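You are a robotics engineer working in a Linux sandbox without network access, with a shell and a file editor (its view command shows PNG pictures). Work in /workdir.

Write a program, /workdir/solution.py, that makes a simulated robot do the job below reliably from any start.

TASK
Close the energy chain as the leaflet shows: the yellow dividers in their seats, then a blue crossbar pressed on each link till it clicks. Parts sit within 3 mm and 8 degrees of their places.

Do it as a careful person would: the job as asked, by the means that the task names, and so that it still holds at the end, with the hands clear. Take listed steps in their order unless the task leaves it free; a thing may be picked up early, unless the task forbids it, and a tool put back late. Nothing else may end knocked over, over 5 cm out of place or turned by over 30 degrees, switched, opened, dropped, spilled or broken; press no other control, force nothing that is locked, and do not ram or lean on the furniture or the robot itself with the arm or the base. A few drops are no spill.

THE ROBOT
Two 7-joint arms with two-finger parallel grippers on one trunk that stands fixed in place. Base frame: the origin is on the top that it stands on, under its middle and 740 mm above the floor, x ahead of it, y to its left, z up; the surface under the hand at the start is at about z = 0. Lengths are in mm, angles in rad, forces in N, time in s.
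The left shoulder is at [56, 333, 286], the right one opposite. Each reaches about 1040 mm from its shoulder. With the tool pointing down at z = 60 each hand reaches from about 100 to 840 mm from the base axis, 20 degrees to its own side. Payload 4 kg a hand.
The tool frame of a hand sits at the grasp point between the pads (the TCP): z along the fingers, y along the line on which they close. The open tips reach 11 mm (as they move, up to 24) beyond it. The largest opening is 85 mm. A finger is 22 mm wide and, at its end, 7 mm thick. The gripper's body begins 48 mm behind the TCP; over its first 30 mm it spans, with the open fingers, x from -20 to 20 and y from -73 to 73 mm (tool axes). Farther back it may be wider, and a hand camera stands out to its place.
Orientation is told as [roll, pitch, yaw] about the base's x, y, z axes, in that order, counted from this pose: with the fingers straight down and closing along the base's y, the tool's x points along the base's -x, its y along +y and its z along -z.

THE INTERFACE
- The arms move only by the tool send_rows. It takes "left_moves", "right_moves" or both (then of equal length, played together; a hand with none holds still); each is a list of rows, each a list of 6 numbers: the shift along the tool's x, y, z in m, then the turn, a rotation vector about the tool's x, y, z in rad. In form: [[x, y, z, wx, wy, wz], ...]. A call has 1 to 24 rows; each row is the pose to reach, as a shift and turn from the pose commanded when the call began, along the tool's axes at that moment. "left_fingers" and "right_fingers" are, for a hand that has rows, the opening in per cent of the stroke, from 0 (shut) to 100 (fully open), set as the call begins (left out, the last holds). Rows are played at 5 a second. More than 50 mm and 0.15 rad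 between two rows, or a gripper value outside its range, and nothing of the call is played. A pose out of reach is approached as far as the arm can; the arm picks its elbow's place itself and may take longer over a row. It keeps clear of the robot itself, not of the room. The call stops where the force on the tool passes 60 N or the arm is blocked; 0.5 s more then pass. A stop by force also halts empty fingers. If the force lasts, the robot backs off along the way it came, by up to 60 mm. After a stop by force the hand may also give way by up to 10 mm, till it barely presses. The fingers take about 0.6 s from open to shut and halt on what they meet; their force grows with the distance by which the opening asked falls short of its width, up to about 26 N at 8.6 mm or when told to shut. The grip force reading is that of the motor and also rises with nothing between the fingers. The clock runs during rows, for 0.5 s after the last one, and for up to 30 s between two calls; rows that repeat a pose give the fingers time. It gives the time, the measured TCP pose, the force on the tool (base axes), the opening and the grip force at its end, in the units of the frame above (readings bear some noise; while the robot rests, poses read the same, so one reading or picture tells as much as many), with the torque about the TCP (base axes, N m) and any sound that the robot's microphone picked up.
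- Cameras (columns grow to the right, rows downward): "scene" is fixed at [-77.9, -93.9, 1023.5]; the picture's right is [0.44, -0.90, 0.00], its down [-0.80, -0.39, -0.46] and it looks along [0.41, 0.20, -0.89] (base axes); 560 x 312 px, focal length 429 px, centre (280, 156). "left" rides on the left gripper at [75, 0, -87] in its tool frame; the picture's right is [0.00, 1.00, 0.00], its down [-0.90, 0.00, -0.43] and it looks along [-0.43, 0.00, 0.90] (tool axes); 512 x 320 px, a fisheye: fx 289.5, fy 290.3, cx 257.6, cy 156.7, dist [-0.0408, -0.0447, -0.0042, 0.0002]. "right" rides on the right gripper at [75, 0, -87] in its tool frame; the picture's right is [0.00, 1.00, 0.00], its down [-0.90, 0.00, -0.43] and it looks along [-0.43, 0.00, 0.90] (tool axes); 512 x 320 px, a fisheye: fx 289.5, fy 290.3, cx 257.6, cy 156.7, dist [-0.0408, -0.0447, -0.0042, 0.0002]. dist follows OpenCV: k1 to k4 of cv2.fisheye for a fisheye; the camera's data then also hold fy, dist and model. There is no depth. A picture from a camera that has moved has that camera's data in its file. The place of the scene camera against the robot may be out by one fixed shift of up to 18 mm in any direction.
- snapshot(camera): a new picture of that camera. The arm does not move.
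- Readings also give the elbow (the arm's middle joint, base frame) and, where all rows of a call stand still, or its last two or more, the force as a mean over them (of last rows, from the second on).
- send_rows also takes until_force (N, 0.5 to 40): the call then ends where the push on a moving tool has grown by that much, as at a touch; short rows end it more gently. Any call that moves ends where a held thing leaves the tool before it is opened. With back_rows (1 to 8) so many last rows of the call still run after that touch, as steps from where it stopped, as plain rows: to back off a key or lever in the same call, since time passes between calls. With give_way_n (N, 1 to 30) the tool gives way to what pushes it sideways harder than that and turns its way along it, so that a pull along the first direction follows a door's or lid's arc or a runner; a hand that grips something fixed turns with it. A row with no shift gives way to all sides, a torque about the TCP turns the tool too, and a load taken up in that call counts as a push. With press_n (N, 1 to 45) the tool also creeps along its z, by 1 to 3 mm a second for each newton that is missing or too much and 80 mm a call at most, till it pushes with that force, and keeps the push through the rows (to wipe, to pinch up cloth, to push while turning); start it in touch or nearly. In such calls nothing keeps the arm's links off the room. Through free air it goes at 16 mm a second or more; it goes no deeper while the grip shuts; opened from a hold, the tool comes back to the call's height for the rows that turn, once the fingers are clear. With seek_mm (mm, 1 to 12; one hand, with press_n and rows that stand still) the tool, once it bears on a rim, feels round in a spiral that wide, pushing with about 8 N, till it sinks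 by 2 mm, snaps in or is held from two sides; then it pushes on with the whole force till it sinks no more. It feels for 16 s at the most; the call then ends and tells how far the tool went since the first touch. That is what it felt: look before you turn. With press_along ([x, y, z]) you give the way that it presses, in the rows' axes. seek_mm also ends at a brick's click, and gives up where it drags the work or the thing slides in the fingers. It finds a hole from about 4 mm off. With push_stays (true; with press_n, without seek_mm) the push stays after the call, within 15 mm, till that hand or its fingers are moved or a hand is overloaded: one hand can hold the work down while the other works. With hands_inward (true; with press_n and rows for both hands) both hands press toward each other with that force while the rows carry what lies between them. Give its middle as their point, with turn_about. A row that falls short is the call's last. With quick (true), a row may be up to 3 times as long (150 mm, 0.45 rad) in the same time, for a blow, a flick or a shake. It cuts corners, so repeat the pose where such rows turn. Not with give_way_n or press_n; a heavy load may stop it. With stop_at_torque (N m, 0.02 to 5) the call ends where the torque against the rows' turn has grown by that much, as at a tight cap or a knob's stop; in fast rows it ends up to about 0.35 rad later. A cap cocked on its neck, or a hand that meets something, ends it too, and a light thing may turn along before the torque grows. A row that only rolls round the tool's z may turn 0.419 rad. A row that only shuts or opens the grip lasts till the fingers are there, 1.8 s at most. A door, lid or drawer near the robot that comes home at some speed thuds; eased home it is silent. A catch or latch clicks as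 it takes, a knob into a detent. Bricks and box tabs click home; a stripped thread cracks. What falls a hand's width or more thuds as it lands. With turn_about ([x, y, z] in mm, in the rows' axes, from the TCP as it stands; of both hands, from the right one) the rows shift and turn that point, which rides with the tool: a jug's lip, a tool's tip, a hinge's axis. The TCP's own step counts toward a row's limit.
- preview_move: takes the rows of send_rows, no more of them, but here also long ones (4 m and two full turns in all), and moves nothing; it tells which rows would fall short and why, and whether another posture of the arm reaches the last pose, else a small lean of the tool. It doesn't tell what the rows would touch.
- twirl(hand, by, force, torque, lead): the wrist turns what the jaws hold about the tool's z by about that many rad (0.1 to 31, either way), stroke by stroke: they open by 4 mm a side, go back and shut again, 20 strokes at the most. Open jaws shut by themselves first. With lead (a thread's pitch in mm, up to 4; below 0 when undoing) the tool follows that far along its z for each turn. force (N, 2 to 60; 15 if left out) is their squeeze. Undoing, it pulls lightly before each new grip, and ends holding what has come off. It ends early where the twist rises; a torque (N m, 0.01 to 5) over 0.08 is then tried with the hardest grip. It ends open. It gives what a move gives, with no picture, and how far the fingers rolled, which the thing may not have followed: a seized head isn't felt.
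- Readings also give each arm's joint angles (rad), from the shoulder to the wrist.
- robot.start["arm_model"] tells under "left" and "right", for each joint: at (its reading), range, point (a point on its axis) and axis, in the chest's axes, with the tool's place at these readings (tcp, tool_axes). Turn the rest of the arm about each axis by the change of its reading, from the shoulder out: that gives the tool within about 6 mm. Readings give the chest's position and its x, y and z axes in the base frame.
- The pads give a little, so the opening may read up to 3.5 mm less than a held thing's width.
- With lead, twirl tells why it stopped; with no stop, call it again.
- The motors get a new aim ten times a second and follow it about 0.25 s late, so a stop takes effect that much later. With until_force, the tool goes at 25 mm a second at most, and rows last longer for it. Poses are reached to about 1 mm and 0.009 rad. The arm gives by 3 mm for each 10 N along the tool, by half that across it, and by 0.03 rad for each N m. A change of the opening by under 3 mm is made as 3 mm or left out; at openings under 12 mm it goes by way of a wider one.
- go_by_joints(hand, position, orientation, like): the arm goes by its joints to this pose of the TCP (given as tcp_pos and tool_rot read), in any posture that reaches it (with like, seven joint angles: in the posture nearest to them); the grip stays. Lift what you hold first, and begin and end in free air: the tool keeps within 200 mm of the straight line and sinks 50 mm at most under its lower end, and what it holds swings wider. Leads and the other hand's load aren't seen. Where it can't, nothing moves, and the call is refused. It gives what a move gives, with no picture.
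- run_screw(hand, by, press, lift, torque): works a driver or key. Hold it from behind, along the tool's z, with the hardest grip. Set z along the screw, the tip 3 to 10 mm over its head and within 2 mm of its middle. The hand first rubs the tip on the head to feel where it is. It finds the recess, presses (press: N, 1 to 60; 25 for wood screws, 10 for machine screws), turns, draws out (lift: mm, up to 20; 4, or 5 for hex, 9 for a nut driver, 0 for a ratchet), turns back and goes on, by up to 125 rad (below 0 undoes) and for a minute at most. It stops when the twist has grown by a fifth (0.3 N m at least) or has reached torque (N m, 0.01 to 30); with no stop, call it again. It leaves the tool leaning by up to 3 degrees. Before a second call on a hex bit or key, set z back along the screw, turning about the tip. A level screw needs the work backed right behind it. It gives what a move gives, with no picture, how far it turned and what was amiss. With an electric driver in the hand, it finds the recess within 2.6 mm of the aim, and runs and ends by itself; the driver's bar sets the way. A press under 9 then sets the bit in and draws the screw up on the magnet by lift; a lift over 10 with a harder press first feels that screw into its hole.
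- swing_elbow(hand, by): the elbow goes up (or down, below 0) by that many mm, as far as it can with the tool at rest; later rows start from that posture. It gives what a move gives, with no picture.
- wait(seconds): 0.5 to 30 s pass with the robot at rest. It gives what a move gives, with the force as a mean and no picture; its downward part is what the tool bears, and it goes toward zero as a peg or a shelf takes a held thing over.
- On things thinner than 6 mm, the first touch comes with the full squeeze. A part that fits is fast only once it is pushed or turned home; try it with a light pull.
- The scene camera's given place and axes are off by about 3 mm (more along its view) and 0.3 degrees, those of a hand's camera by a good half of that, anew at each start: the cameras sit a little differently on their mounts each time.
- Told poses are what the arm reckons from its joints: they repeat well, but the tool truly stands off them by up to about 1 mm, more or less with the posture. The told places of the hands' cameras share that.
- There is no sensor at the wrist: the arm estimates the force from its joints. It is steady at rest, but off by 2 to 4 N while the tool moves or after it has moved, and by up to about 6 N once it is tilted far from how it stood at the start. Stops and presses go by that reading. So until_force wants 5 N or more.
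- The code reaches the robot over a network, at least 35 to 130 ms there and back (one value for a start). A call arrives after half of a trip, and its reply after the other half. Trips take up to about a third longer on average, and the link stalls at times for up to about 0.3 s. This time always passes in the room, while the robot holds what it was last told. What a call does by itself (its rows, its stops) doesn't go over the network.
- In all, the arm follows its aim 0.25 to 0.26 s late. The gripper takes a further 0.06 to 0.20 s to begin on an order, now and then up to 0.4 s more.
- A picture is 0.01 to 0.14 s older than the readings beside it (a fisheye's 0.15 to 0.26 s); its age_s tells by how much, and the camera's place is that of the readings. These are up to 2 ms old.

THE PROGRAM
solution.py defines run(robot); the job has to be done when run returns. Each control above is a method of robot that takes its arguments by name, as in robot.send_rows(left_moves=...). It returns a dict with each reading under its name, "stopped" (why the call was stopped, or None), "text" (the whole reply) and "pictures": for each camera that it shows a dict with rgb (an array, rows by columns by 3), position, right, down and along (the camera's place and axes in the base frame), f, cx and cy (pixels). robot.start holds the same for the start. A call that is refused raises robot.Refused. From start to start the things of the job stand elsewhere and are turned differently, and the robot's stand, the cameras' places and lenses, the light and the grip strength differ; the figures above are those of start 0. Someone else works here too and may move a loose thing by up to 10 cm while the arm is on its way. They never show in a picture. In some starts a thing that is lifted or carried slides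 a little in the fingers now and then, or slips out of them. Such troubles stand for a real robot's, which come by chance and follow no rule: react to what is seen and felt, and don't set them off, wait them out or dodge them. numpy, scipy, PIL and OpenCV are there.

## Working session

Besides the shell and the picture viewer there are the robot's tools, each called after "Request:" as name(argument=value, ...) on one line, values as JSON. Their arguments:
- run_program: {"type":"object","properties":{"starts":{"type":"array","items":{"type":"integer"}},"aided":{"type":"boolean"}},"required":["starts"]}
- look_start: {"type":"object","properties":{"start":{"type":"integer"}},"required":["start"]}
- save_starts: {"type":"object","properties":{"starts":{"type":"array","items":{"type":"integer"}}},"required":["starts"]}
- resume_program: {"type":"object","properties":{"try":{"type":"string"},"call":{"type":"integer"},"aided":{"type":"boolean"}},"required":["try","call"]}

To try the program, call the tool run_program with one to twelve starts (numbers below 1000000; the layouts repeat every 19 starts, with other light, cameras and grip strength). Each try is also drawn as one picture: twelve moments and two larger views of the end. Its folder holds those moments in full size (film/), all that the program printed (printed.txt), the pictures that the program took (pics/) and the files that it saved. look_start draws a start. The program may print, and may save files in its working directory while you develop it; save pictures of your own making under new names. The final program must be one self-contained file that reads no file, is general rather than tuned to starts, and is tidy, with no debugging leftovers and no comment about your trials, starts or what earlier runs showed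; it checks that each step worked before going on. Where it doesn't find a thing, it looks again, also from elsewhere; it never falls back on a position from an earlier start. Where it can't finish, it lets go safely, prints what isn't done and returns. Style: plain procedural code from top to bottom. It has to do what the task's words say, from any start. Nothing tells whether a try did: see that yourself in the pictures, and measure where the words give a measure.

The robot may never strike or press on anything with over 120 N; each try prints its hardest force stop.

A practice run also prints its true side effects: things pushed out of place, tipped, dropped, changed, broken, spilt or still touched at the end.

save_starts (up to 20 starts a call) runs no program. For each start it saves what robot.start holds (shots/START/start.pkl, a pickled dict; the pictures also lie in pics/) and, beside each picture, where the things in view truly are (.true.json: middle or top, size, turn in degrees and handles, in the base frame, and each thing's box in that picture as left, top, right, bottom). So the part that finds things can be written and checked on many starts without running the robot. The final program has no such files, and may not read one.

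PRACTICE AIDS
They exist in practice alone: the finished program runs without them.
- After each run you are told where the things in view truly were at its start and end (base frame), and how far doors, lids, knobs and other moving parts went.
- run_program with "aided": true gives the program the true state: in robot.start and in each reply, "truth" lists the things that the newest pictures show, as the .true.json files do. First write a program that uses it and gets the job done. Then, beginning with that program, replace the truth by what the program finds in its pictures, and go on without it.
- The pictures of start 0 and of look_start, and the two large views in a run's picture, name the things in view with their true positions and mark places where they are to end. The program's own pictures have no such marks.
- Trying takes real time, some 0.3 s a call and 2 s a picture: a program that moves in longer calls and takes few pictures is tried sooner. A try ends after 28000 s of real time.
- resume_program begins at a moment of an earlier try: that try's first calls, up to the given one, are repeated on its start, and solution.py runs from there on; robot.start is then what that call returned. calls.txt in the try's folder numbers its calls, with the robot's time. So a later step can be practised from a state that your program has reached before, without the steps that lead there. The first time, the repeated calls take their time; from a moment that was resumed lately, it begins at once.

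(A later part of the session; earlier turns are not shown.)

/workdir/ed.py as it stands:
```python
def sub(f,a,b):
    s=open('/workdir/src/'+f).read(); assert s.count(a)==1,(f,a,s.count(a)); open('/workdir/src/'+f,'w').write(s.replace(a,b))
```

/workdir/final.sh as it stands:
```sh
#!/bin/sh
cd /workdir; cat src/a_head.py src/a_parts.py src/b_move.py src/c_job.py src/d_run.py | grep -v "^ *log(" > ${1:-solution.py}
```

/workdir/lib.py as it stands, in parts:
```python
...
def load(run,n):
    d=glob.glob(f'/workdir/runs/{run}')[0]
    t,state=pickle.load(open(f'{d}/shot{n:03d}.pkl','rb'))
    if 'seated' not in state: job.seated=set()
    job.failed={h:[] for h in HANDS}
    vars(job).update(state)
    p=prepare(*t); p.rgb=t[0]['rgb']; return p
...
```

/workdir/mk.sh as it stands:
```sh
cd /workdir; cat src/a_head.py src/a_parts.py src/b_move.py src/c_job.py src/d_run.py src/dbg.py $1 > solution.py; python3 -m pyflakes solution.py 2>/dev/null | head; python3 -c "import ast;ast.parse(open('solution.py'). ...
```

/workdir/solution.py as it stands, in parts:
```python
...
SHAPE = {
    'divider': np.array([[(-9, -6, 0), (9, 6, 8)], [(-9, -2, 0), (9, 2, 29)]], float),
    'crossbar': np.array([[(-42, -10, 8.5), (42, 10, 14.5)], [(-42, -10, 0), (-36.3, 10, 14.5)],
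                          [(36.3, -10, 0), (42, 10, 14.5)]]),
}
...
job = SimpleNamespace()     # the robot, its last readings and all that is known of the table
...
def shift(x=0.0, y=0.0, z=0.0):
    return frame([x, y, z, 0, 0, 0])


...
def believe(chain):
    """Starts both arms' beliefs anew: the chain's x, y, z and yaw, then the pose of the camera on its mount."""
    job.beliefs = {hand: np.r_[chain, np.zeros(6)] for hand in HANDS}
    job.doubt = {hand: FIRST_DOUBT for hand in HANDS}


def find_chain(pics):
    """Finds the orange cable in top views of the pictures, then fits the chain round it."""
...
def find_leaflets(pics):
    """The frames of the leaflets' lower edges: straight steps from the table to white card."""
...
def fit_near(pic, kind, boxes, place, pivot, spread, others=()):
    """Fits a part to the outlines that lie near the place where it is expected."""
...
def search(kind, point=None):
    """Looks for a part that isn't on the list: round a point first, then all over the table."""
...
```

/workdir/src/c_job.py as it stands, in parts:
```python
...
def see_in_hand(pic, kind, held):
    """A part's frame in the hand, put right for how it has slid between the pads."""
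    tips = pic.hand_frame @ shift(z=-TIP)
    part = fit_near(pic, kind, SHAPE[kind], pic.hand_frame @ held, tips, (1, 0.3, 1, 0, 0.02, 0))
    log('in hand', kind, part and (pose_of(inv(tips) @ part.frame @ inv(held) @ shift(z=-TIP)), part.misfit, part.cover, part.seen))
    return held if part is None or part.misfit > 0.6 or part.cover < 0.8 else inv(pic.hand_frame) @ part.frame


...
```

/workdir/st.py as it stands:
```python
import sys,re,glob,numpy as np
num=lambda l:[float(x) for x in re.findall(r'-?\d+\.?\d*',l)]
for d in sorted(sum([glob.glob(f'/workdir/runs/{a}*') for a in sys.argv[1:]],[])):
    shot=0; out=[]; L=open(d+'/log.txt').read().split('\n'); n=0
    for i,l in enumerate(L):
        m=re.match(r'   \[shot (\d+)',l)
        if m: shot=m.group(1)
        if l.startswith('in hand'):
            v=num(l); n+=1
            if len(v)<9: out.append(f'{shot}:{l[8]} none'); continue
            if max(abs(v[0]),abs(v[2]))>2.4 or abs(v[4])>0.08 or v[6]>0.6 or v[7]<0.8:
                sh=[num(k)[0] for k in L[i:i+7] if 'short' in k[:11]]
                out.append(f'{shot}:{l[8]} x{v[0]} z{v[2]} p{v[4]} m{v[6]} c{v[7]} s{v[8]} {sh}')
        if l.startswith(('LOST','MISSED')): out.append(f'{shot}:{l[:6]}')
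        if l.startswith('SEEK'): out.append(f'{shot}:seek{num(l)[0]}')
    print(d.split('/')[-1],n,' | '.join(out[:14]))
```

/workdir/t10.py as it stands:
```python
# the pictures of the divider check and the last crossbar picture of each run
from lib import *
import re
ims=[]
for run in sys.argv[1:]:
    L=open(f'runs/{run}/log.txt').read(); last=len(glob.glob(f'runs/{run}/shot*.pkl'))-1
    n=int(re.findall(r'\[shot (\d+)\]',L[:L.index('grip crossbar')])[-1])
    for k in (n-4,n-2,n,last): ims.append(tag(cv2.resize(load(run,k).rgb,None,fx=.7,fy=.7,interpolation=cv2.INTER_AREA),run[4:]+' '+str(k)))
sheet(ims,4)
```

View /workdir/v/a.png

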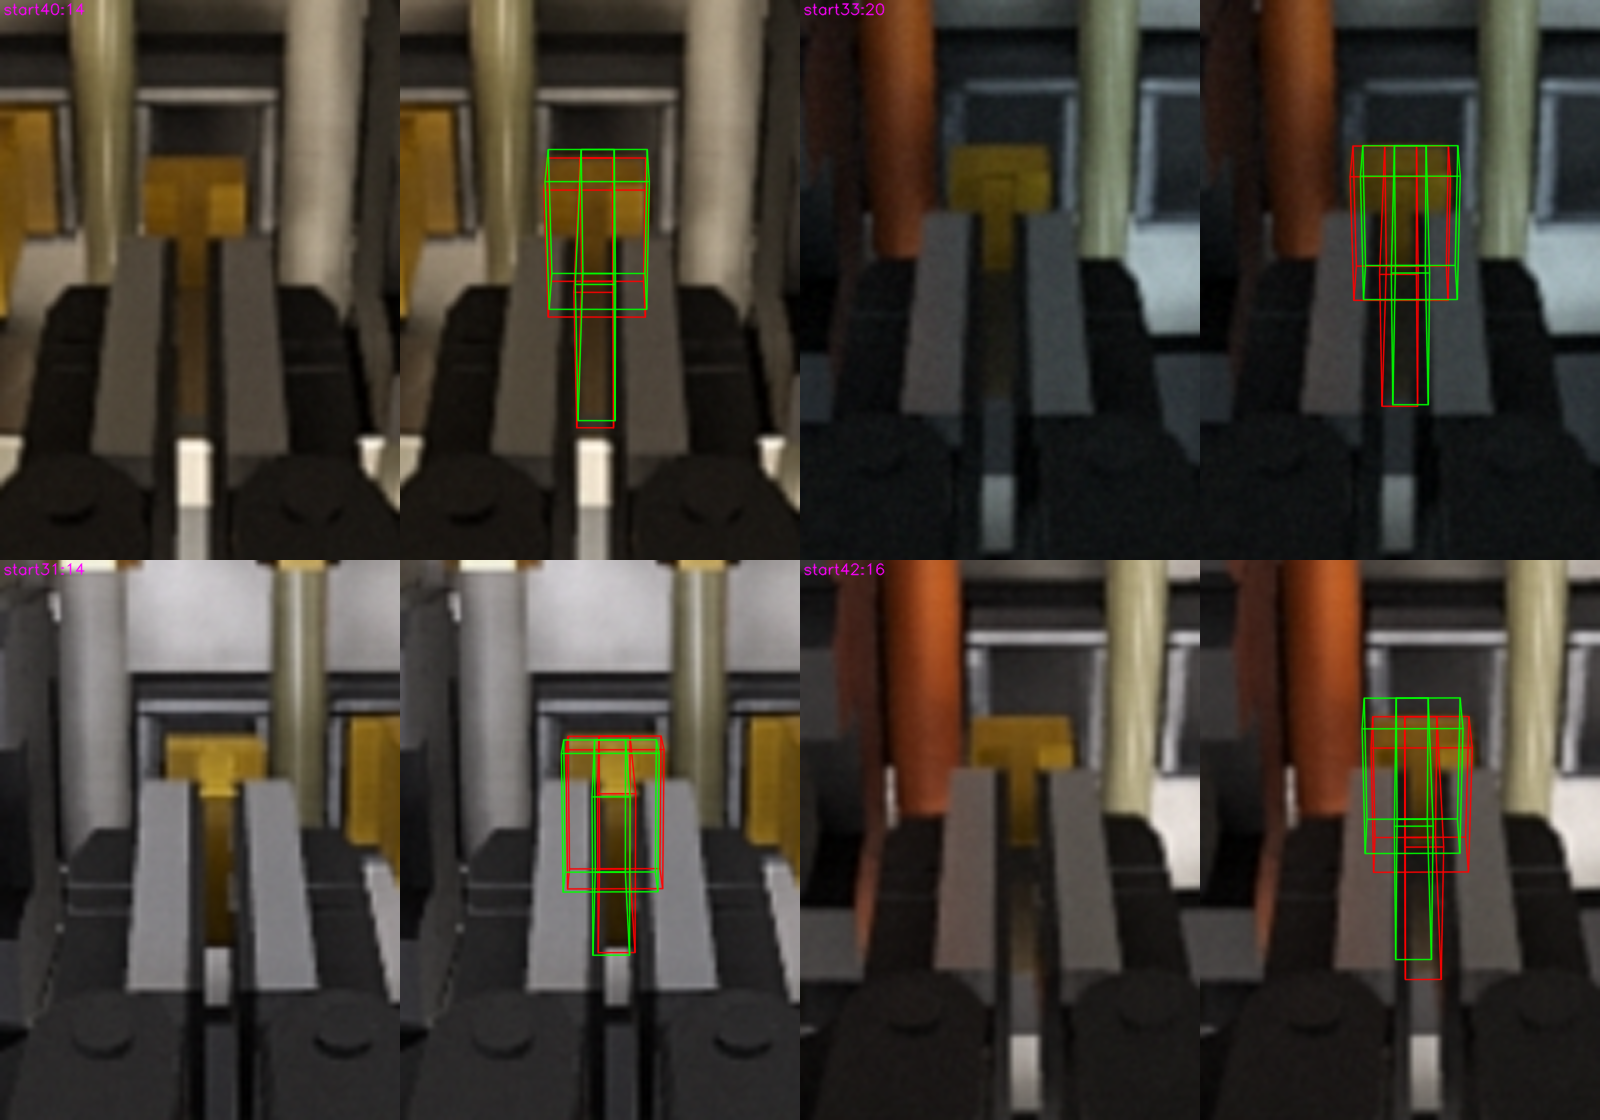

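```bash
cd /workdir && python3 - <<'E'
from ed import sub
sub('c_job.py',"""    return held if part is None or part.misfit > 0.6 or part.cover < 0.8 else inv(pic.hand_frame) @ part.frame
""","""    if part is None or part.misfit > 0.7 or part.seen > 0 and part.cover < 0.8:
        return held
    return inv(pic.hand_frame) @ part.frame
""")
E
mkdir -p old/v20 && cp src/*.py old/v20/ && sh mk.sh
```

```text
(no output)
```

Request:
run_program(starts=[43,44,45,46,47,48,49,50,51,52,53,54])

```text
start 43: the program ran to its end; ended at 410 s after 285 calls; force stops 0; side effects: none; picture: runs/020_start43/film.png
truly, at the start (base frame, mm): chain divider middle [92.0, 256.0, 15.0], turned 137.0 degrees; chain divider middle [101.0, 3.0, 15.0], turned -5.0 degrees; chain divider middle [144.0, 34.0, 15.0], turned 106.0 degrees; chain divider middle [238.0, -152.0, 15.0], turned 73.0 degrees; chain divider middle [410.0, 201.0, 15.0], turned 1.0 degrees; chain divider middle [456.0, 74.0, 15.0], turned 28.0 degrees; crossbar middle [400.0, 254.0, 8.0], turned -87.0 degrees; crossbar middle [100.0, 110.0, 8.0], turned -116.0 degrees; crossbar middle [397.0, 142.0, 8.0], turned 89.0 degrees; crossbar middle [301.0, 359.0, 8.0], turned -144.0 degrees; crossbar middle [394.0, 308.0, 8.0], turned -83.0 degrees; crossbar middle [387.0, 50.0, 8.0], turned -40.0 degrees; energy chain leaflet middle [579.0, 105.0, 133.0], turned -90.0 degrees; thumb nut middle [425.0, 633.0, 10.0], turned -90.0 degrees; cone dish middle [460.0, 526.0, 11.0], turned -90.0 degrees; thumb nut middle [425.0, 693.0, 10.0], turned -90.0 degrees
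truly, at the end (base frame, mm): chain divider middle [273.0, 133.0, 28.0], turned -90.0 degrees; chain divider middle [273.0, 243.0, 28.0], turned -90.0 degrees; chain divider middle [273.0, 23.0, 28.0], turned -90.0 degrees; chain divider middle [247.0, 242.0, 28.0], turned 90.0 degrees; chain divider middle [247.0, 133.0, 28.0], turned 90.0 degrees; crossbar middle [260.0, 78.0, 43.0], turned -90.0 degrees; crossbar middle [260.0, 23.0, 43.0], turned 90.0 degrees; crossbar middle [260.0, 133.0, 43.0], turned 90.0 degrees; crossbar middle [260.0, 188.0, 43.0], turned -90.0 degrees; crossbar middle [260.0, -32.0, 43.0], turned -90.0 degrees; crossbar middle [260.0, 243.0, 43.0], turned 90.0 degrees; steel tension disc middle [353.0, -409.0, 38.0], turned -90.0 degrees; brass tension disc middle [417.0, -409.0, 38.0], turned -90.0 degrees; steel tension disc middle [353.0, -473.0, 38.0], turned -90.0 degrees; brass tension disc middle [417.0, -473.0, 38.0], turned -90.0 degrees; thread guide bar middle [170.0, 818.0, 18.0], turned -90.0 degrees
Done: six dividers seated, six crossbars clicked on.

start 44: the program ran to its end; ended at 399 s after 294 calls; force stops 0; side effects: none; picture: runs/020_start44/film.png
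truly, at the start (base frame, mm): chain divider middle [220.0, 106.0, 15.0], turned 27.0 degrees; chain divider middle [443.0, 27.0, 15.0], turned -38.0 degrees; chain divider middle [421.0, 242.0, 15.0], turned 18.0 degrees; chain divider middle [406.0, -95.0, 15.0], turned 34.0 degrees; chain divider middle [182.0, 240.0, 15.0], turned 140.0 degrees; chain divider middle [187.0, -37.0, 15.0], turned -108.0 degrees; crossbar middle [152.0, 108.0, 8.0], turned -52.0 degrees; crossbar middle [442.0, 85.0, 8.0], turned 118.0 degrees; crossbar middle [476.0, 198.0, 8.0], turned -30.0 degrees; crossbar middle [432.0, 366.0, 8.0], turned 74.0 degrees; crossbar middle [391.0, -167.0, 8.0], turned -165.0 degrees; crossbar middle [142.0, -95.0, 8.0], turned -124.0 degrees; energy chain leaflet middle [629.0, 105.0, 133.0], turned -90.0 degrees; cone dish middle [375.0, 526.0, 11.0], turned -90.0 degrees; cone dish middle [510.0, 526.0, 11.0], turned -90.0 degrees; thumb nut middle [475.0, 633.0, 10.0], turned -90.0 degrees
truly, at the end (base frame, mm): chain divider middle [296.0, 242.0, 28.0], turned 90.0 degrees; chain divider middle [323.0, 23.0, 28.0], turned -90.0 degrees; chain divider middle [323.0, 133.0, 28.0], turned 90.0 degrees; chain divider middle [297.0, 23.0, 28.0], turned 90.0 degrees; chain divider middle [323.0, 243.0, 28.0], turned -90.0 degrees; chain divider middle [297.0, 133.0, 28.0], turned -90.0 degrees; crossbar middle [310.0, 23.0, 43.0], turned -90.0 degrees; crossbar middle [310.0, 78.0, 43.0], turned 90.0 degrees; crossbar middle [310.0, 133.0, 43.0], turned 90.0 degrees; crossbar middle [310.0, 187.0, 43.0], turned 90.0 degrees; crossbar middle [310.0, 242.0, 43.0], turned 90.0 degrees; crossbar middle [310.0, -32.0, 43.0], turned -90.0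 degrees; steel tension disc middle [403.0, -409.0, 38.0], turned -90.0 degrees; steel tension disc middle [403.0, -473.0, 38.0], turned -90.0 degrees; brass tension disc middle [467.0, -409.0, 38.0], turned -90.0 degrees; brass tension disc middle [467.0, -473.0, 38.0], turned -90.0 degrees
Done: six dividers seated, six crossbars clicked on.

start 45: the program ran to its end; ended at 611 s after 424 calls; force stops 0; side effects: none; picture: runs/020_start45/film.png
truly, at the start (base frame, mm): chain divider middle [92.0, 685.0, 15.0], turned 0.0 degrees; chain divider middle [124.0, 438.0, 15.0], turned 62.0 degrees; chain divider middle [303.0, 719.0, 15.0], turned 149.0 degrees; chain divider middle [325.0, 199.0, 15.0], turned 108.0 degrees; chain divider middle [114.0, 611.0, 15.0], turned -67.0 degrees; chain divider middle [163.0, 149.0, 15.0], turned -38.0 degrees; crossbar middle [529.0, 714.0, 8.0], turned 77.0 degrees; crossbar middle [416.0, 684.0, 8.0], turned 68.0 degrees; crossbar middle [445.0, 525.0, 8.0], turned -74.0 degrees; crossbar middle [167.0, 529.0, 8.0], turned 109.0 degrees; crossbar middle [483.0, 183.0, 8.0], turned 32.0 degrees; crossbar middle [455.0, 431.0, 8.0], turned 114.0 degrees; steel tension disc middle [403.0, -59.0, 38.0], turned -90.0 degrees; tension spring middle [380.0, 40.0, 12.0], turned -90.0 degrees; tension spring middle [380.0, 95.0, 12.0], turned -90.0 degrees; tension spring middle [435.0, 40.0, 12.0], turned -90.0 degrees
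truly, at the end (base frame, mm): chain divider middle [297.0, 483.0, 28.0], turned 90.0 degrees; chain divider middle [297.0, 592.0, 28.0], turned -90.0 degrees; chain divider middle [323.0, 593.0, 28.0], turned -90.0 degrees; chain divider middle [323.0, 483.0, 28.0], turned -90.0 degrees; chain divider middle [297.0, 372.0, 28.0], turned 90.0 degrees; crossbar middle [310.0, 318.0, 43.0], turned -90.0 degrees; crossbar middle [310.0, 428.0, 43.0], turned 90.0 degrees; crossbar middle [310.0, 483.0, 43.0], turned 90.0 degrees; crossbar middle [310.0, 538.0, 43.0], turned 90.0 degrees; crossbar middle [310.0, 373.0, 43.0], turned 90.0 degrees; crossbar middle [310.0, 593.0, 43.0], turned 90.0 degrees; cone dish middle [240.0, 876.0, 11.0], turned -90.0 degrees; steel tension disc middle [403.0, -123.0, 38.0], turned -90.0 degrees; peg board middle [435.0, -155.0, 22.0], turned -90.0 degrees; brass tension disc middle [467.0, -123.0, 38.0], turned -90.0 degrees; thread tension leaflet middle [629.0, -155.0, 133.0], turned -90.0 degrees
Done: six dividers seated, six crossbars clicked on.

start 46: the program ran to its end; ended at 421 s after 306 calls; force stops 0; side effects: none; picture: runs/020_start46/film.png
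truly, at the start (base frame, mm): chain divider middle [325.0, 316.0, 15.0], turned 138.0 degrees; chain divider middle [345.0, 21.0, 15.0], turned 143.0 degrees; chain divider middle [327.0, 398.0, 15.0], turned 86.0 degrees; chain divider middle [290.0, 192.0, 15.0], turned -101.0 degrees; chain divider middle [276.0, 385.0, 15.0], turned -173.0 degrees; chain divider middle [49.0, -85.0, 15.0], turned -22.0 degrees; crossbar middle [94.0, 158.0, 8.0], turned 116.0 degrees; crossbar middle [54.0, 237.0, 8.0], turned 127.0 degrees; crossbar middle [179.0, 419.0, 8.0], turned 96.0 degrees; crossbar middle [347.0, 129.0, 8.0], turned -78.0 degrees; crossbar middle [356.0, 72.0, 8.0], turned -72.0 degrees; crossbar middle [349.0, -122.0, 8.0], turned 136.0 degrees; energy chain leaflet middle [528.0, 155.0, 133.0], turned -89.0 degrees; cone dish middle [410.0, 576.0, 11.0], turned -90.0 degrees; tension spring middle [335.0, -205.0, 12.0], turned -90.0 degrees; tension spring middle [280.0, -205.0, 12.0], turned -90.0 degrees
truly, at the end (base frame, mm): chain divider middle [224.0, 72.0, 28.0], turned 90.0 degrees; chain divider middle [197.0, 293.0, 28.0], turned 90.0 degrees; chain divider middle [197.0, 72.0, 28.0], turned 90.0 degrees; chain divider middle [223.0, 293.0, 28.0], turned -90.0 degrees; chain divider middle [224.0, 182.0, 28.0], turned 90.0 degrees; chain divider middle [197.0, 182.0, 28.0], turned -90.0 degrees; crossbar middle [210.0, 293.0, 43.0], turned 90.0 degrees; crossbar middle [210.0, 183.0, 43.0], turned 90.0 degrees; crossbar middle [210.0, 238.0, 43.0], turned 90.0 degrees; crossbar middle [210.0, 128.0, 43.0], turned 90.0 degrees; crossbar middle [210.0, 73.0, 43.0], turned 90.0 degrees; crossbar middle [210.0, 18.0, 43.0], turned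 90.0 degrees; thread tension leaflet middle [529.0, -455.0, 133.0], turned -90.0 degrees; brass tension disc middle [367.0, -423.0, 38.0], turned -90.0 degrees; brass tension disc middle [367.0, -359.0, 38.0], turned -90.0 degrees; steel tension disc middle [303.0, -423.0, 38.0], turned -90.0 degrees
Done: six dividers seated, six crossbars clicked on.

start 47: the program ran to its end; ended at 497 s after 340 calls; force stops 0; side effects: none; picture: runs/020_start47/film.png
truly, at the start (base frame, mm): chain divider middle [343.0, 268.0, 15.0], turned -105.0 degrees; chain divider middle [78.0, -39.0, 15.0], turned -27.0 degrees; chain divider middle [166.0, 291.0, 15.0], turned -73.0 degrees; chain divider middle [240.0, -86.0, 15.0], turned 124.0 degrees; chain divider middle [408.0, 246.0, 15.0], turned 140.0 degrees; chain divider middle [177.0, 162.0, 15.0], turned 104.0 degrees; crossbar middle [441.0, 362.0, 8.0], turned 37.0 degrees; crossbar middle [367.0, 390.0, 8.0], turned -178.0 degrees; crossbar middle [415.0, 148.0, 8.0], turned -49.0 degrees; crossbar middle [114.0, 29.0, 8.0], turned -140.0 degrees; crossbar middle [307.0, -108.0, 8.0], turned -40.0 degrees; crossbar middle [413.0, 53.0, 8.0], turned 101.0 degrees; energy chain leaflet middle [574.0, 69.0, 133.0], turned -91.0 degrees; cone dish middle [460.0, 576.0, 11.0], turned -90.0 degrees; thumb nut middle [425.0, 683.0, 10.0], turned -90.0 degrees; cone dish middle [325.0, 576.0, 11.0], turned -90.0 degrees
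truly, at the end (base frame, mm): chain divider middle [273.0, 293.0, 28.0], turned -90.0 degrees; chain divider middle [247.0, 73.0, 28.0], turned -90.0 degrees; chain divider middle [247.0, 293.0, 28.0], turned -90.0 degrees; chain divider middle [247.0, 183.0, 28.0], turned 90.0 degrees; chain divider middle [274.0, 73.0, 28.0], turned 89.0 degrees; chain divider middle [273.0, 183.0, 28.0], turned 90.0 degrees; crossbar middle [260.0, 128.0, 43.0], turned 90.0 degrees; crossbar middle [260.0, 183.0, 43.0], turned -90.0 degrees; crossbar middle [260.0, 238.0, 43.0], turned 90.0 degrees; crossbar middle [260.0, 18.0, 43.0], turned 90.0 degrees; crossbar middle [260.0, 73.0, 43.0], turned 90.0 degrees; crossbar middle [260.0, 293.0, 43.0], turned -90.0 degrees; steel tension disc middle [353.0, -423.0, 38.0], turned -90.0 degrees; brass tension disc middle [417.0, -423.0, 38.0], turned -90.0 degrees; steel tension disc middle [353.0, -359.0, 38.0], turned -90.0 degrees; brass tension disc middle [417.0, -359.0, 38.0], turned -90.0 degrees
Done: six dividers seated, six crossbars clicked on.

start 48: the program ran to its end; ended at 553 s after 390 calls; force stops 0; side effects: none; picture: runs/020_start48/film.png
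truly, at the start (base frame, mm): chain divider middle [176.0, 41.0, 15.0], turned 96.0 degrees; chain divider middle [196.0, -39.0, 15.0], turned 94.0 degrees; chain divider middle [229.0, 96.0, 15.0], turned 34.0 degrees; chain divider middle [429.0, 140.0, 15.0], turned -125.0 degrees; chain divider middle [217.0, 383.0, 15.0], turned -67.0 degrees; chain divider middle [535.0, -188.0, 15.0], turned -110.0 degrees; crossbar middle [170.0, 206.0, 8.0], turned 151.0 degrees; crossbar middle [346.0, 359.0, 8.0], turned 27.0 degrees; crossbar middle [467.0, 350.0, 8.0], turned -44.0 degrees; crossbar middle [466.0, -110.0, 8.0], turned 138.0 degrees; crossbar middle [461.0, 61.0, 8.0], turned -87.0 degrees; crossbar middle [437.0, 219.0, 8.0], turned 31.0 degrees; cone dish middle [510.0, 526.0, 11.0], turned -90.0 degrees; cone dish middle [375.0, 526.0, 11.0], turned -90.0 degrees; thumb nut middle [475.0, 633.0, 10.0], turned -90.0 degrees; cone dish middle [240.0, 526.0, 11.0], turned -90.0 degrees
truly, at the end (base frame, mm): chain divider middle [297.0, 132.0, 28.0], turned 90.0 degrees; chain divider middle [323.0, 23.0, 28.0], turned 90.0 degrees; chain divider middle [323.0, 132.0, 28.0], turned 90.0 degrees; chain divider middle [323.0, 243.0, 28.0], turned -90.0 degrees; chain divider middle [297.0, 243.0, 28.0], turned -90.0 degrees; chain divider middle [297.0, 23.0, 28.0], turned 90.0 degrees; crossbar middle [310.0, 78.0, 43.0], turned 90.0 degrees; crossbar middle [310.0, 188.0, 43.0], turned 90.0 degrees; crossbar middle [310.0, -32.0, 43.0], turned -90.0 degrees; crossbar middle [310.0, 23.0, 43.0], turned 90.0 degrees; crossbar middle [310.0, 243.0, 43.0], turned -90.0 degrees; crossbar middle [310.0, 133.0, 43.0], turned 90.0 degrees; steel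 tension disc middle [403.0, -409.0, 38.0], turned -90.0 degrees; steel tension disc middle [403.0, -473.0, 38.0], turned -90.0 degrees; brass tension disc middle [467.0, -409.0, 38.0], turned -90.0 degrees; brass tension disc middle [467.0, -473.0, 38.0], turned -90.0 degrees
Done: six dividers seated, six crossbars clicked on.

start 49: the program ran to its end; ended at 418 s after 301 calls; force stops 0; side effects: none; picture: runs/020_start49/film.png
truly, at the start (base frame, mm): chain divider middle [199.0, 348.0, 15.0], turned -15.0 degrees; chain divider middle [151.0, -64.0, 15.0], turned 170.0 degrees; chain divider middle [183.0, 451.0, 15.0], turned -19.0 degrees; chain divider middle [419.0, 82.0, 15.0], turned -133.0 degrees; chain divider middle [507.0, 534.0, 15.0], turned 53.0 degrees; chain divider middle [215.0, 94.0, 15.0], turned -79.0 degrees; crossbar middle [460.0, 320.0, 8.0], turned 167.0 degrees; crossbar middle [414.0, 422.0, 8.0], turned 164.0 degrees; crossbar middle [126.0, 466.0, 8.0], turned -154.0 degrees; crossbar middle [466.0, 176.0, 8.0], turned -96.0 degrees; crossbar middle [182.0, 194.0, 8.0], turned -14.0 degrees; crossbar middle [269.0, -52.0, 8.0], turned -117.0 degrees; cone dish middle [510.0, 676.0, 11.0], turned -90.0 degrees; cone dish middle [375.0, 676.0, 11.0], turned -90.0 degrees; tension spring middle [380.0, -105.0, 12.0], turned -90.0 degrees; tension spring middle [435.0, -105.0, 12.0], turned -90.0 degrees
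truly, at the end (base frame, mm): chain divider middle [323.0, 283.0, 28.0], turned 90.0 degrees; chain divider middle [297.0, 173.0, 28.0], turned -90.0 degrees; chain divider middle [297.0, 393.0, 28.0], turned 90.0 degrees; chain divider middle [323.0, 173.0, 28.0], turned -90.0 degrees; chain divider middle [323.0, 392.0, 28.0], turned -90.0 degrees; chain divider middle [297.0, 283.0, 28.0], turned -90.0 degrees; crossbar middle [310.0, 283.0, 43.0], turned -90.0 degrees; crossbar middle [310.0, 338.0, 43.0], turned 90.0 degrees; crossbar middle [310.0, 118.0, 43.0], turned 90.0 degrees; crossbar middle [310.0, 393.0, 43.0], turned -90.0 degrees; crossbar middle [310.0, 228.0, 43.0], turned -90.0 degrees; crossbar middle [310.0, 173.0, 43.0], turned 90.0 degrees; steel tension disc middle [403.0, -323.0, 38.0], turned -90.0 degrees; brass tension disc middle [467.0, -323.0, 38.0], turned -90.0 degrees; steel tension disc middle [403.0, -259.0, 38.0], turned -90.0 degrees; peg board middle [435.0, -355.0, 22.0], turned -90.0 degrees
Done: six dividers seated, six crossbars clicked on.

start 50: the program ran to its end; ended at 500 s after 346 calls; force stops 0; side effects: none; picture: runs/020_start50/film.png
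truly, at the start (base frame, mm): chain divider middle [454.0, 317.0, 15.0], turned -65.0 degrees; chain divider middle [233.0, -126.0, 15.0], turned -94.0 degrees; chain divider middle [238.0, 431.0, 15.0], turned -8.0 degrees; chain divider middle [164.0, 122.0, 15.0], turned -15.0 degrees; chain divider middle [160.0, 451.0, 15.0], turned -79.0 degrees; chain divider middle [180.0, -43.0, 15.0], turned -125.0 degrees; crossbar middle [351.0, 468.0, 8.0], turned -29.0 degrees; crossbar middle [497.0, 401.0, 8.0], turned -150.0 degrees; crossbar middle [403.0, 207.0, 8.0], turned 91.0 degrees; crossbar middle [52.0, 212.0, 8.0], turned -76.0 degrees; crossbar middle [411.0, -47.0, 8.0], turned -157.0 degrees; crossbar middle [99.0, 78.0, 8.0], turned 48.0 degrees; energy chain leaflet middle [572.0, 52.0, 133.0], turned -88.0 degrees; cone dish middle [460.0, 576.0, 11.0], turned -90.0 degrees; cone dish middle [325.0, 576.0, 11.0], turned -90.0 degrees; tension spring middle [385.0, -205.0, 12.0], turned -90.0 degrees
truly, at the end (base frame, mm): chain divider middle [273.0, 72.0, 28.0], turned -90.0 degrees; chain divider middle [247.0, 72.0, 28.0], turned -90.0 degrees; chain divider middle [273.0, 182.0, 28.0], turned -90.0 degrees; chain divider middle [273.0, 293.0, 28.0], turned -90.0 degrees; chain divider middle [247.0, 293.0, 28.0], turned -90.0 degrees; chain divider middle [247.0, 183.0, 28.0], turned -90.0 degrees; crossbar middle [260.0, 183.0, 43.0], turned -90.0 degrees; crossbar middle [260.0, 18.0, 43.0], turned 90.0 degrees; crossbar middle [260.0, 238.0, 43.0], turned -90.0 degrees; crossbar middle [260.0, 73.0, 43.0], turned 90.0 degrees; crossbar middle [260.0, 128.0, 43.0], turned -90.0 degrees; crossbar middle [260.0, 293.0, 43.0], turned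 -90.0 degrees; steel tension disc middle [353.0, -423.0, 38.0], turned -90.0 degrees; brass tension disc middle [417.0, -423.0, 38.0], turned -90.0 degrees; steel tension disc middle [353.0, -359.0, 38.0], turned -90.0 degrees; brass tension disc middle [417.0, -359.0, 38.0], turned -90.0 degrees
Done: six dividers seated, six crossbars clicked on.

start 51: the program ran to its end; ended at 433 s after 307 calls; force stops 0; side effects: none; picture: runs/020_start51/film.png
truly, at the start (base frame, mm): chain divider middle [330.0, 309.0, 15.0], turned 115.0 degrees; chain divider middle [188.0, -159.0, 15.0], turned 108.0 degrees; chain divider middle [50.0, 225.0, 15.0], turned -55.0 degrees; chain divider middle [410.0, -73.0, 15.0], turned -108.0 degrees; chain divider middle [113.0, 173.0, 15.0], turned 7.0 degrees; chain divider middle [94.0, 106.0, 15.0], turned -161.0 degrees; crossbar middle [358.0, 368.0, 8.0], turned -83.0 degrees; crossbar middle [217.0, 363.0, 8.0], turned -74.0 degrees; crossbar middle [304.0, 95.0, 8.0], turned 5.0 degrees; crossbar middle [323.0, -144.0, 8.0], turned -15.0 degrees; crossbar middle [346.0, 238.0, 8.0], turned -107.0 degrees; crossbar middle [342.0, -61.0, 8.0], turned 106.0 degrees; energy chain leaflet middle [529.0, 105.0, 133.0], turned -90.0 degrees; cone dish middle [410.0, 526.0, 11.0], turned -90.0 degrees; tension spring middle [335.0, -255.0, 12.0], turned -90.0 degrees; tension spring middle [280.0, -255.0, 12.0], turned -90.0 degrees
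truly, at the end (base frame, mm): chain divider middle [223.0, 243.0, 28.0], turned 90.0 degrees; chain divider middle [197.0, 22.0, 28.0], turned 90.0 degrees; chain divider middle [197.0, 243.0, 28.0], turned 90.0 degrees; chain divider middle [224.0, 23.0, 28.0], turned -90.0 degrees; chain divider middle [223.0, 133.0, 28.0], turned 90.0 degrees; chain divider middle [197.0, 133.0, 28.0], turned -90.0 degrees; crossbar middle [210.0, -32.0, 43.0], turned -90.0 degrees; crossbar middle [210.0, 188.0, 43.0], turned -90.0 degrees; crossbar middle [210.0, 243.0, 43.0], turned -90.0 degrees; crossbar middle [210.0, 23.0, 43.0], turned 90.0 degrees; crossbar middle [210.0, 133.0, 43.0], turned -90.0 degrees; crossbar middle [210.0, 78.0, 43.0], turned -90.0 degrees; brass tension disc middle [367.0, -409.0, 38.0], turned -90.0 degrees; brass tension disc middle [367.0, -473.0, 38.0], turned -90.0 degrees; steel tension disc middle [303.0, -409.0, 38.0], turned -90.0 degrees; thread tension leaflet middle [529.0, -505.0, 133.0], turned -90.0 degrees
Done: six dividers seated, six crossbars clicked on.

start 52: the program ran to its end; ended at 389 s after 291 calls; force stops 0; side effects: none; picture: runs/020_start52/film.png
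truly, at the start (base frame, mm): chain divider middle [492.0, 344.0, 15.0], turned -91.0 degrees; chain divider middle [89.0, 132.0, 15.0], turned 83.0 degrees; chain divider middle [346.0, 435.0, 15.0], turned 61.0 degrees; chain divider middle [197.0, -3.0, 15.0], turned 69.0 degrees; chain divider middle [396.0, 414.0, 15.0], turned -97.0 degrees; chain divider middle [481.0, 8.0, 15.0], turned 48.0 degrees; crossbar middle [205.0, 390.0, 8.0], turned -28.0 degrees; crossbar middle [443.0, 300.0, 8.0], turned -102.0 degrees; crossbar middle [158.0, 184.0, 8.0], turned 161.0 degrees; crossbar middle [519.0, -117.0, 8.0], turned -151.0 degrees; crossbar middle [418.0, 95.0, 8.0], turned 84.0 degrees; crossbar middle [296.0, -140.0, 8.0], turned 95.0 degrees; tension spring middle [380.0, -205.0, 12.0], turned -90.0 degrees; cone dish middle [375.0, 576.0, 11.0], turned -90.0 degrees; tension spring middle [435.0, -205.0, 12.0], turned -90.0 degrees; spacer bush middle [310.0, -205.0, 8.0], turned -90.0 degrees
truly, at the end (base frame, mm): chain divider middle [297.0, 73.0, 28.0], turned -90.0 degrees; chain divider middle [323.0, 293.0, 28.0], turned 90.0 degrees; chain divider middle [323.0, 182.0, 28.0], turned -90.0 degrees; chain divider middle [297.0, 293.0, 28.0], turned 90.0 degrees; chain divider middle [323.0, 73.0, 28.0], turned -90.0 degrees; chain divider middle [297.0, 183.0, 28.0], turned 90.0 degrees; crossbar middle [310.0, 128.0, 43.0], turned -90.0 degrees; crossbar middle [310.0, 238.0, 43.0], turned -90.0 degrees; crossbar middle [310.0, 183.0, 43.0], turned 90.0 degrees; crossbar middle [310.0, 73.0, 43.0], turned 90.0 degrees; crossbar middle [310.0, 293.0, 43.0], turned 90.0 degrees; crossbar middle [310.0, 18.0, 43.0], turned 90.0 degrees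; steel tension disc middle [403.0, -423.0, 38.0], turned -90.0 degrees; steel tension disc middle [403.0, -359.0, 38.0], turned -90.0 degrees; brass tension disc middle [467.0, -423.0, 38.0], turned -90.0 degrees; brass tension disc middle [467.0, -359.0, 38.0], turned -90.0 degrees
Done: six dividers seated, six crossbars clicked on.

start 53: the program ran to its end; ended at 390 s after 294 calls; force stops 0; side effects: none; picture: runs/020_start53/film.png
truly, at the start (base frame, mm): chain divider middle [446.0, 267.0, 15.0], turned -143.0 degrees; chain divider middle [139.0, -150.0, 15.0], turned 44.0 degrees; chain divider middle [439.0, 157.0, 15.0], turned -129.0 degrees; chain divider middle [176.0, 144.0, 15.0], turned -59.0 degrees; chain divider middle [141.0, 208.0, 15.0], turned -169.0 degrees; chain divider middle [142.0, -196.0, 15.0], turned -83.0 degrees; crossbar middle [375.0, 325.0, 8.0], turned -137.0 degrees; crossbar middle [156.0, 15.0, 8.0], turned -119.0 degrees; crossbar middle [251.0, 358.0, 8.0], turned 87.0 degrees; crossbar middle [432.0, -108.0, 8.0], turned 176.0 degrees; crossbar middle [359.0, -109.0, 8.0], turned 4.0 degrees; crossbar middle [260.0, -151.0, 8.0], turned 108.0 degrees; cone dish middle [460.0, 526.0, 11.0], turned -90.0 degrees; energy chain leaflet middle [579.0, 105.0, 133.0], turned -90.0 degrees; cone dish middle [325.0, 526.0, 11.0], turned -90.0 degrees; thumb nut middle [425.0, 633.0, 10.0], turned -90.0 degrees
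truly, at the end (base frame, mm): chain divider middle [247.0, 132.0, 28.0], turned -90.0 degrees; chain divider middle [273.0, 22.0, 28.0], turned 90.0 degrees; chain divider middle [273.0, 243.0, 28.0], turned -90.0 degrees; chain divider middle [247.0, 243.0, 28.0], turned -90.0 degrees; chain divider middle [273.0, 133.0, 28.0], turned -90.0 degrees; chain divider middle [247.0, 22.0, 28.0], turned -90.0 degrees; crossbar middle [260.0, 188.0, 43.0], turned -90.0 degrees; crossbar middle [260.0, 132.0, 43.0], turned -90.0 degrees; crossbar middle [260.0, 243.0, 43.0], turned 90.0 degrees; crossbar middle [260.0, 23.0, 43.0], turned -90.0 degrees; crossbar middle [260.0, 78.0, 43.0], turned 90.0 degrees; crossbar middle [260.0, -32.0, 43.0], turned -90.0 degrees; steel tension disc middle [353.0, -409.0, 38.0], turned -90.0 degrees; brass tension disc middle [417.0, -409.0, 38.0], turned -90.0 degrees; steel tension disc middle [353.0, -473.0, 38.0], turned -90.0 degrees; brass tension disc middle [417.0, -473.0, 38.0], turned -90.0 degrees
Done: six dividers seated, six crossbars clicked on.

start 54: the program ran to its end; ended at 534 s after 369 calls; force stops 0; side effects: none; picture: runs/020_start54/film.png
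truly, at the start (base frame, mm): chain divider middle [161.0, 102.0, 15.0], turned 67.0 degrees; chain divider middle [202.0, -57.0, 15.0], turned 61.0 degrees; chain divider middle [489.0, 438.0, 15.0], turned 102.0 degrees; chain divider middle [546.0, -102.0, 15.0], turned 103.0 degrees; chain divider middle [246.0, 434.0, 15.0], turned -44.0 degrees; chain divider middle [323.0, -77.0, 15.0], turned 174.0 degrees; crossbar middle [446.0, 331.0, 8.0], turned -162.0 degrees; crossbar middle [342.0, 456.0, 8.0], turned -15.0 degrees; crossbar middle [458.0, 96.0, 8.0], turned -19.0 degrees; crossbar middle [424.0, -134.0, 8.0], turned 25.0 degrees; crossbar middle [453.0, -20.0, 8.0], turned 90.0 degrees; crossbar middle [178.0, 63.0, 8.0], turned -90.0 degrees; tension spring middle [435.0, -205.0, 12.0], turned -90.0 degrees; tension spring middle [380.0, -205.0, 12.0], turned -90.0 degrees; energy chain leaflet middle [630.0, 155.0, 133.0], turned -90.0 degrees; tension spring middle [435.0, -260.0, 12.0], turned -90.0 degrees
truly, at the end (base frame, mm): chain divider middle [323.0, 293.0, 28.0], turned 90.0 degrees; chain divider middle [297.0, 292.0, 28.0], turned 90.0 degrees; chain divider middle [323.0, 72.0, 28.0], turned 90.0 degrees; chain divider middle [297.0, 73.0, 28.0], turned 90.0 degrees; chain divider middle [323.0, 182.0, 28.0], turned 90.0 degrees; chain divider middle [297.0, 182.0, 28.0], turned -90.0 degrees; crossbar middle [310.0, 237.0, 43.0], turned -90.0 degrees; crossbar middle [310.0, 182.0, 43.0], turned -90.0 degrees; crossbar middle [310.0, 73.0, 43.0], turned 90.0 degrees; crossbar middle [310.0, 18.0, 43.0], turned 90.0 degrees; crossbar middle [310.0, 128.0, 43.0], turned 90.0 degrees; crossbar middle [310.0, 292.0, 43.0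], turned -90.0 degrees; steel tension disc middle [403.0, -423.0, 38.0], turned -90.0 degrees; steel tension disc middle [403.0, -359.0, 38.0], turned -90.0 degrees; brass tension disc middle [467.0, -423.0, 38.0], turned -90.0 degrees; brass tension disc middle [467.0, -359.0, 38.0], turned -90.0 degrees
Done: six dividers seated, six crossbars clicked on.
```

```bash
cd /workdir; python3 st.py 020; python3 ev2.py 020_start45 020_start48 020_start54 020_start47 020_start50 | grep -v "c0 w[0-9]* seat rel ok\( P-\?[01]/1\)\?$" | cut -c1-170; python3 t10.py 020_start43 020_start45
```

```text
020_start43 12 
020_start44 12 14:seek1.32 | 47:seek-1.75 | 53:c x2.41 z-0.96 p-0.02 m0.21 c1.0 s0.83 [-0.36]
020_start45 13 14:seek2.1 | 25:LOST d | 33:d x1.71 z1.07 p-0.01 m0.08 c0.0 s0.0 [1.83] | 45:c x0.15 z-3.2 p0.01 m0.2 c1.0 s0.82 [0.59] | 51:LOST c | 67:LOST c | 75:c x0.7 z-0.06 p-0.01 m0.76 c1.0 s0.86 [-0.45] | 80:c x2.53 z0.59 p0.03 m0.23 c1.0 s0.85 [1.01]
020_start46 12 27:d none
020_start47 13 14:d none | 23:seek1.98
020_start48 13 25:MISSED | 39:c x0.25 z1.81 p-0.08 m0.7 c0.98 s0.83 [4.5, 2.4] | 39:seek2.4 | 44:LOST c | 52:c x-1.76 z-2.49 p-0.03 m0.14 c1.0 s0.83 [-0.97]
020_start49 12 
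020_start50 13 15:d none
020_start51 12 23:seek2.08
020_start52 12 
020_start53 12 21:d none
020_start54 14 22:MISSED | 27:d x0.6 z-3.23 p-0.0 m1.34 c0.98 s0.71 [-0.16] | 32:d none | 58:c x-3.32 z-0.83 p-0.03 m0.29 c1.0 s0.84 [-0.07]
== 020_start45

  @12 d(306,718,-0 r0.0 p-0.0) L lean-0.0 sk0.0 th4 c0 w4 seat seek2 rel ok
  @24 d(164,149,-0 r0.0 p-0.0) L lean0.1 sk0.0 th4 c0 w4 seat LOST s
  @31 d(413,240,-1 r0.0 p-0.0) L lean-0.0 sk0.0 th4 c0 w4 seat rel ok ok ok ok ok ok ok ok ok ok ok ok ok
  @46 c(138,519,-0 r0.0 p-0.0) L lean-0.3 sk0.0 th20 c0 gone
  @50 c(446,524,-1 r0.0 p-0.0) L lean-0.0 sk0.0 th20 c0 w20 seat LOST s
  @66 c(533,713,-0 r0.0 p-0.0) L lean-0.0 sk0.0 th20 c0 w20 seat LOST s
  @73 c(413,540,13 r3.1 p-0.0) L lean-0.5 sk0.0 th20 c15 w20 put(z41 r0.5 p-1.6) rel
== 020_start48

  @24 d(540,-185,-1 r0.0 p-0.0) R lean-0.0 sk0.0 th4 c0 w4 MISS(z0.2 w0 up45)
  @28 d(536,-189,-1 r-0.0 p-0.0) R lean0.0 sk0.0 th4 c0 w4 seat rel ok ok ok ok ok ok ok ok ok ok ok ok ok
  @37 c(461,62,-1 r0.0 p-0.0) R lean-0.0 sk0.0 th20 c0 w20 seat seek2 rel ok P-0/1
  @40 c(350,358,-0 r0.0 p-0.0) L lean-0.0 sk0.0 th20 c0 w20 seat LOST s
  @50 c(332,186,29 r0.0 p0.4) L lean0.0 sk0.0 th20 c0 w20 put(z8 r0.0 p0.2) rel ok ok ok ok ok ok ok ok
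== 020_start54

  @21 d(324,-78,-1 r0.0 p-0.0) L lean-0.0 sk0.0 th4 c0 w4 MISS(z0.6 w0 up45)
  @25 d(297,-74,8 r-1.1 p1.5) L lean-0.2 sk0.0 th12 c36 w12 put(z8 r0.0 p1.6) rel
  @30 d(194,151,8 r2.0 p-1.5) L lean-0.6 sk0.0 th4 c15 w4 put(z2 r0.0 p-0.2) rel
  @41 d(548,-102,-0 r0.0 p-0.0) L lean-0.1 sk0.0 th4 c0 w4 seat rel ok ok ok ok ok ok ok ok ok ok ok ok ok
== 020_start47

  @6 d(343,269,-0 r0.0 p-0.0) R lean-0.0 sk0.0 th4 c10 w4 seat rel ok
  @12 d(167,290,-0 r0.0 p-0.0) R lean0.5 sk0.0 th4 c10 w4 seat rel ok
  @15 d(176,162,-0 r0.0 p-0.0) R lean-0.0 sk0.0 th4 c10 w4 seat rel ok
  @21 d(407,246,-0 r0.0 p-0.0) R lean-0.0 sk0.0 th4 c0 w4 seat seek2 rel ok
  @24 d(75,-37,-0 r0.0 p-0.0) R lean0.4 sk0.0 th4 c15 w4 put(z-0 r0.0 p-0.0) rel
  @29 d(144,85,-1 r0.0 p0.0) R lean0.0 sk0.0 th4 c0 w4 seat rel ok ok ok ok ok ok ok ok ok ok ok ok ok
  @56 c(547,468,-0 r0.0 p-0.0) L lean-0.0 sk0.0 th20 c0 gone
== 020_start50

  @28 d(234,-127,-0 r0.0 p-0.0) L lean-0.0 sk0.0 th4 c0 w4 seat rel ok ok ok ok ok ok ok ok ok ok ok ok ok
  @40 c(52,212,-0 r0.0 p-0.0) R lean-0.1 sk0.0 th20 c0
  @52 c(498,401,-0 r0.0 p-0.0) L lean-0.0 sk0.0 th20 c0 w20 seat seat put(z-0 r0.0 p-0.0) rel
```

View /workdir/v/a.png

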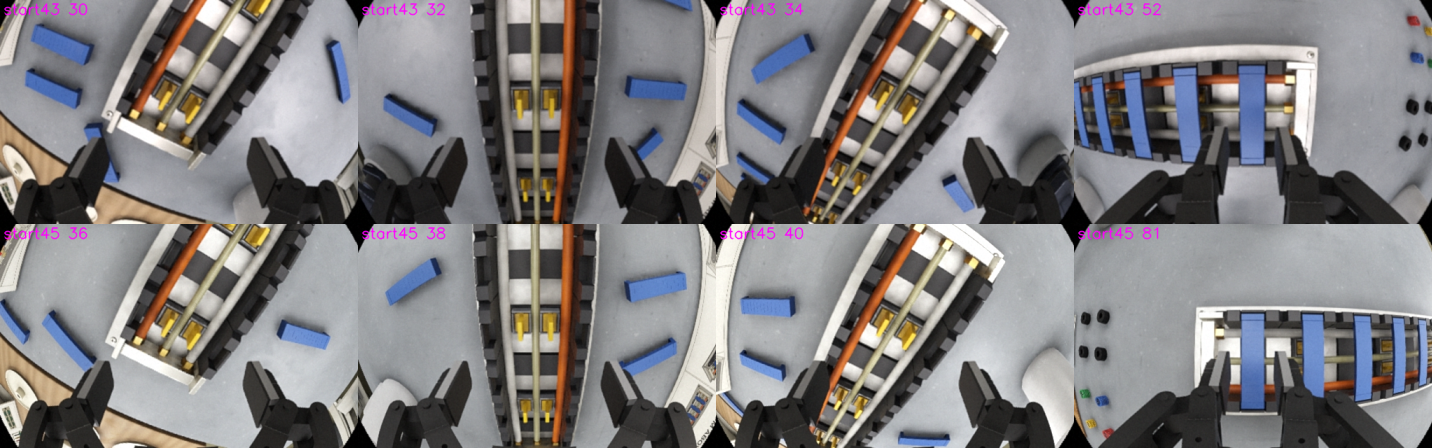

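```bash
cd /workdir && sh final.sh && python3 - <<'E'
import ast,collections,re,warnings
src=open('solution.py').read(); t=ast.parse(src)
loads=collections.Counter(n.id for n in ast.walk(t) if isinstance(n,ast.Name) and isinstance(n.ctx,ast.Load))
top=[]
for n in t.body:
    if isinstance(n,ast.FunctionDef): top.append(n.name)
    elif isinstance(n,ast.Assign): top+=[x.id for g in n.targets for x in ast.walk(g) if isinstance(x,ast.Name)]
    elif isinstance(n,(ast.Import,ast.ImportFrom)): top+=[(a.asname or a.name) for a in n.names]
print('unused top',[x for x in top if not loads[x]])
for f in ast.walk(t):
    if isinstance(f,ast.FunctionDef):
        st={n.id for n in ast.walk(f) if isinstance(n,ast.Name) and isinstance(n.ctx,ast.Store)}|{a.arg for a in f.args.args}
        ld={n.id for n in ast.walk(f) if isinstance(n,ast.Name) and isinstance(n.ctx,ast.Load)}
        u=st-ld-{'_'}
        if u: print('unused in',f.name,u)
sa={n.attr for n in ast.walk(t) if isinstance(n,ast.Attribute) and isinstance(n.ctx,ast.Store)}
sa|={k.arg for n in ast.walk(t) if isinstance(n,ast.Call) and getattr(n.func,'id','')=='SimpleNamespace' for k in n.keywords}
la={n.attr for n in ast.walk(t) if isinstance(n,ast.Attribute) and isinstance(n.ctx,ast.Load)}
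print('attrs never read',sa-la)
print(len(src.split('\n')),'lines; long:',[i+1 for i,l in enumerate(src.split('\n')) if len(l)>120])
print([l for l in src.split('\n') if re.search(r'\blog\(|open\(|pickle|print\(|truth|start \d|trial|debug',l)])
E
grep -n "agreement" solution.py
python3 - <<'E'
import sys; sys.argv=['x']
exec(open('/workdir/lib.py').read().split("if __name__")[0])
warnings.simplefilter('error')
p=load('020_start43',2)
for k in p.masks: p.masks[k][:]=0
print(fit_near(p,'divider',SHAPE['divider'],shift(300,700,0),shift(300,700,0),(1,1,0,0,0,0)))
pics=[load('020_start43',n) for n in range(7)]
believe((320,0,0,0)); job.leaflets=[]
print(find_chain(pics),len(find_leaflets(pics)))
E
```

```text
unused top ['run']
attrs never read set()
1509 lines; long: []
['    casts, cast = np.log(sample[:, [0, 2]] / sample[:, [1]]), np.zeros(2)', '        light = np.log(top_view(pic, pic.hsv[..., 2] * (1 - pic.hsv[..., 1]) + 30, grid))', "            print(f'The {hand} hand finds no way aside.')", "        print('Not done: the chain was not found, so no part was set.')", "    print('Not done: ' + '; '.join(undone) if undone else 'Done: six dividers seated, six crossbars clicked on.')"]
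371:    pic.agreement = np.mean((rise > 2.5) & (np.abs(left) < 0.7))
372:    if pic.agreement < 0.55:
None
True 4Exception ignored in: <_io.FileIO name='/workdir/runs/020_start43/shot002.pkl' mode='rb' closefd=True>
Traceback (most recent call last):
  File "<string>", line 12, in load
ResourceWarning: unclosed file <_io.BufferedReader name='/workdir/runs/020_start43/shot002.pkl'>
Exception ignored in: <_io.FileIO name='/workdir/runs/020_start43/shot000.pkl' mode='rb' closefd=True>
Traceback (most recent call last):
  File "<string>", line 12, in load
ResourceWarning: unclosed file <_io.BufferedReader name='/workdir/runs/020_start43/shot000.pkl'>
Exception ignored in: <_io.FileIO name='/workdir/runs/020_start43/shot001.pkl' mode='rb' closefd=True>
Traceback (most recent call last):
  File "<string>", line 12, in load
ResourceWarning: unclosed file <_io.BufferedReader name='/workdir/runs/020_start43/shot001.pkl'>
Exception ignored in: <_io.FileIO name='/workdir/runs/020_start43/shot002.pkl' mode='rb' closefd=True>
Traceback (most recent call last):
  File "<string>", line 12, in load
ResourceWarning: unclosed file <_io.BufferedReader name='/workdir/runs/020_start43/shot002.pkl'>
Exception ignored in: <_io.FileIO name='/workdir/runs/020_start43/shot003.pkl' mode='rb' closefd=True>
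Traceback (most recent call last):
  File "<string>", line 12, in load
ResourceWarning: unclosed file <_io.BufferedReader name='/workdir/runs/020_start43/shot003.pkl'>
Exception ignored in: <_io.FileIO name='/workdir/runs/020_start43/shot004.pkl' mode='rb' closefd=True>
Traceback (most recent call last):
  File "<string>", line 12, in load
ResourceWarning: unclosed file <_io.BufferedReader name='/workdir/runs/020_start43/shot004.pkl'>
Exception ignored in: <_io.FileIO name='/workdir/runs/020_start43/shot005.pkl' mode='rb' closefd=True>
Traceback (most recent call last):
  File "<string>", line 12, in load
ResourceWarning: unclosed file <_io.BufferedReader name='/workdir/runs/020_start43/shot005.pkl'>
Exception ignored in: <_io.FileIO name='/workdir/runs/020_start43/shot006.pkl' mode='rb' closefd=True>
Traceback (most recent call last):
  File "<string>", line 12, in load
ResourceWarning: unclosed file <_io.BufferedReader name='/workdir/runs/020_start43/shot006.pkl'>
```

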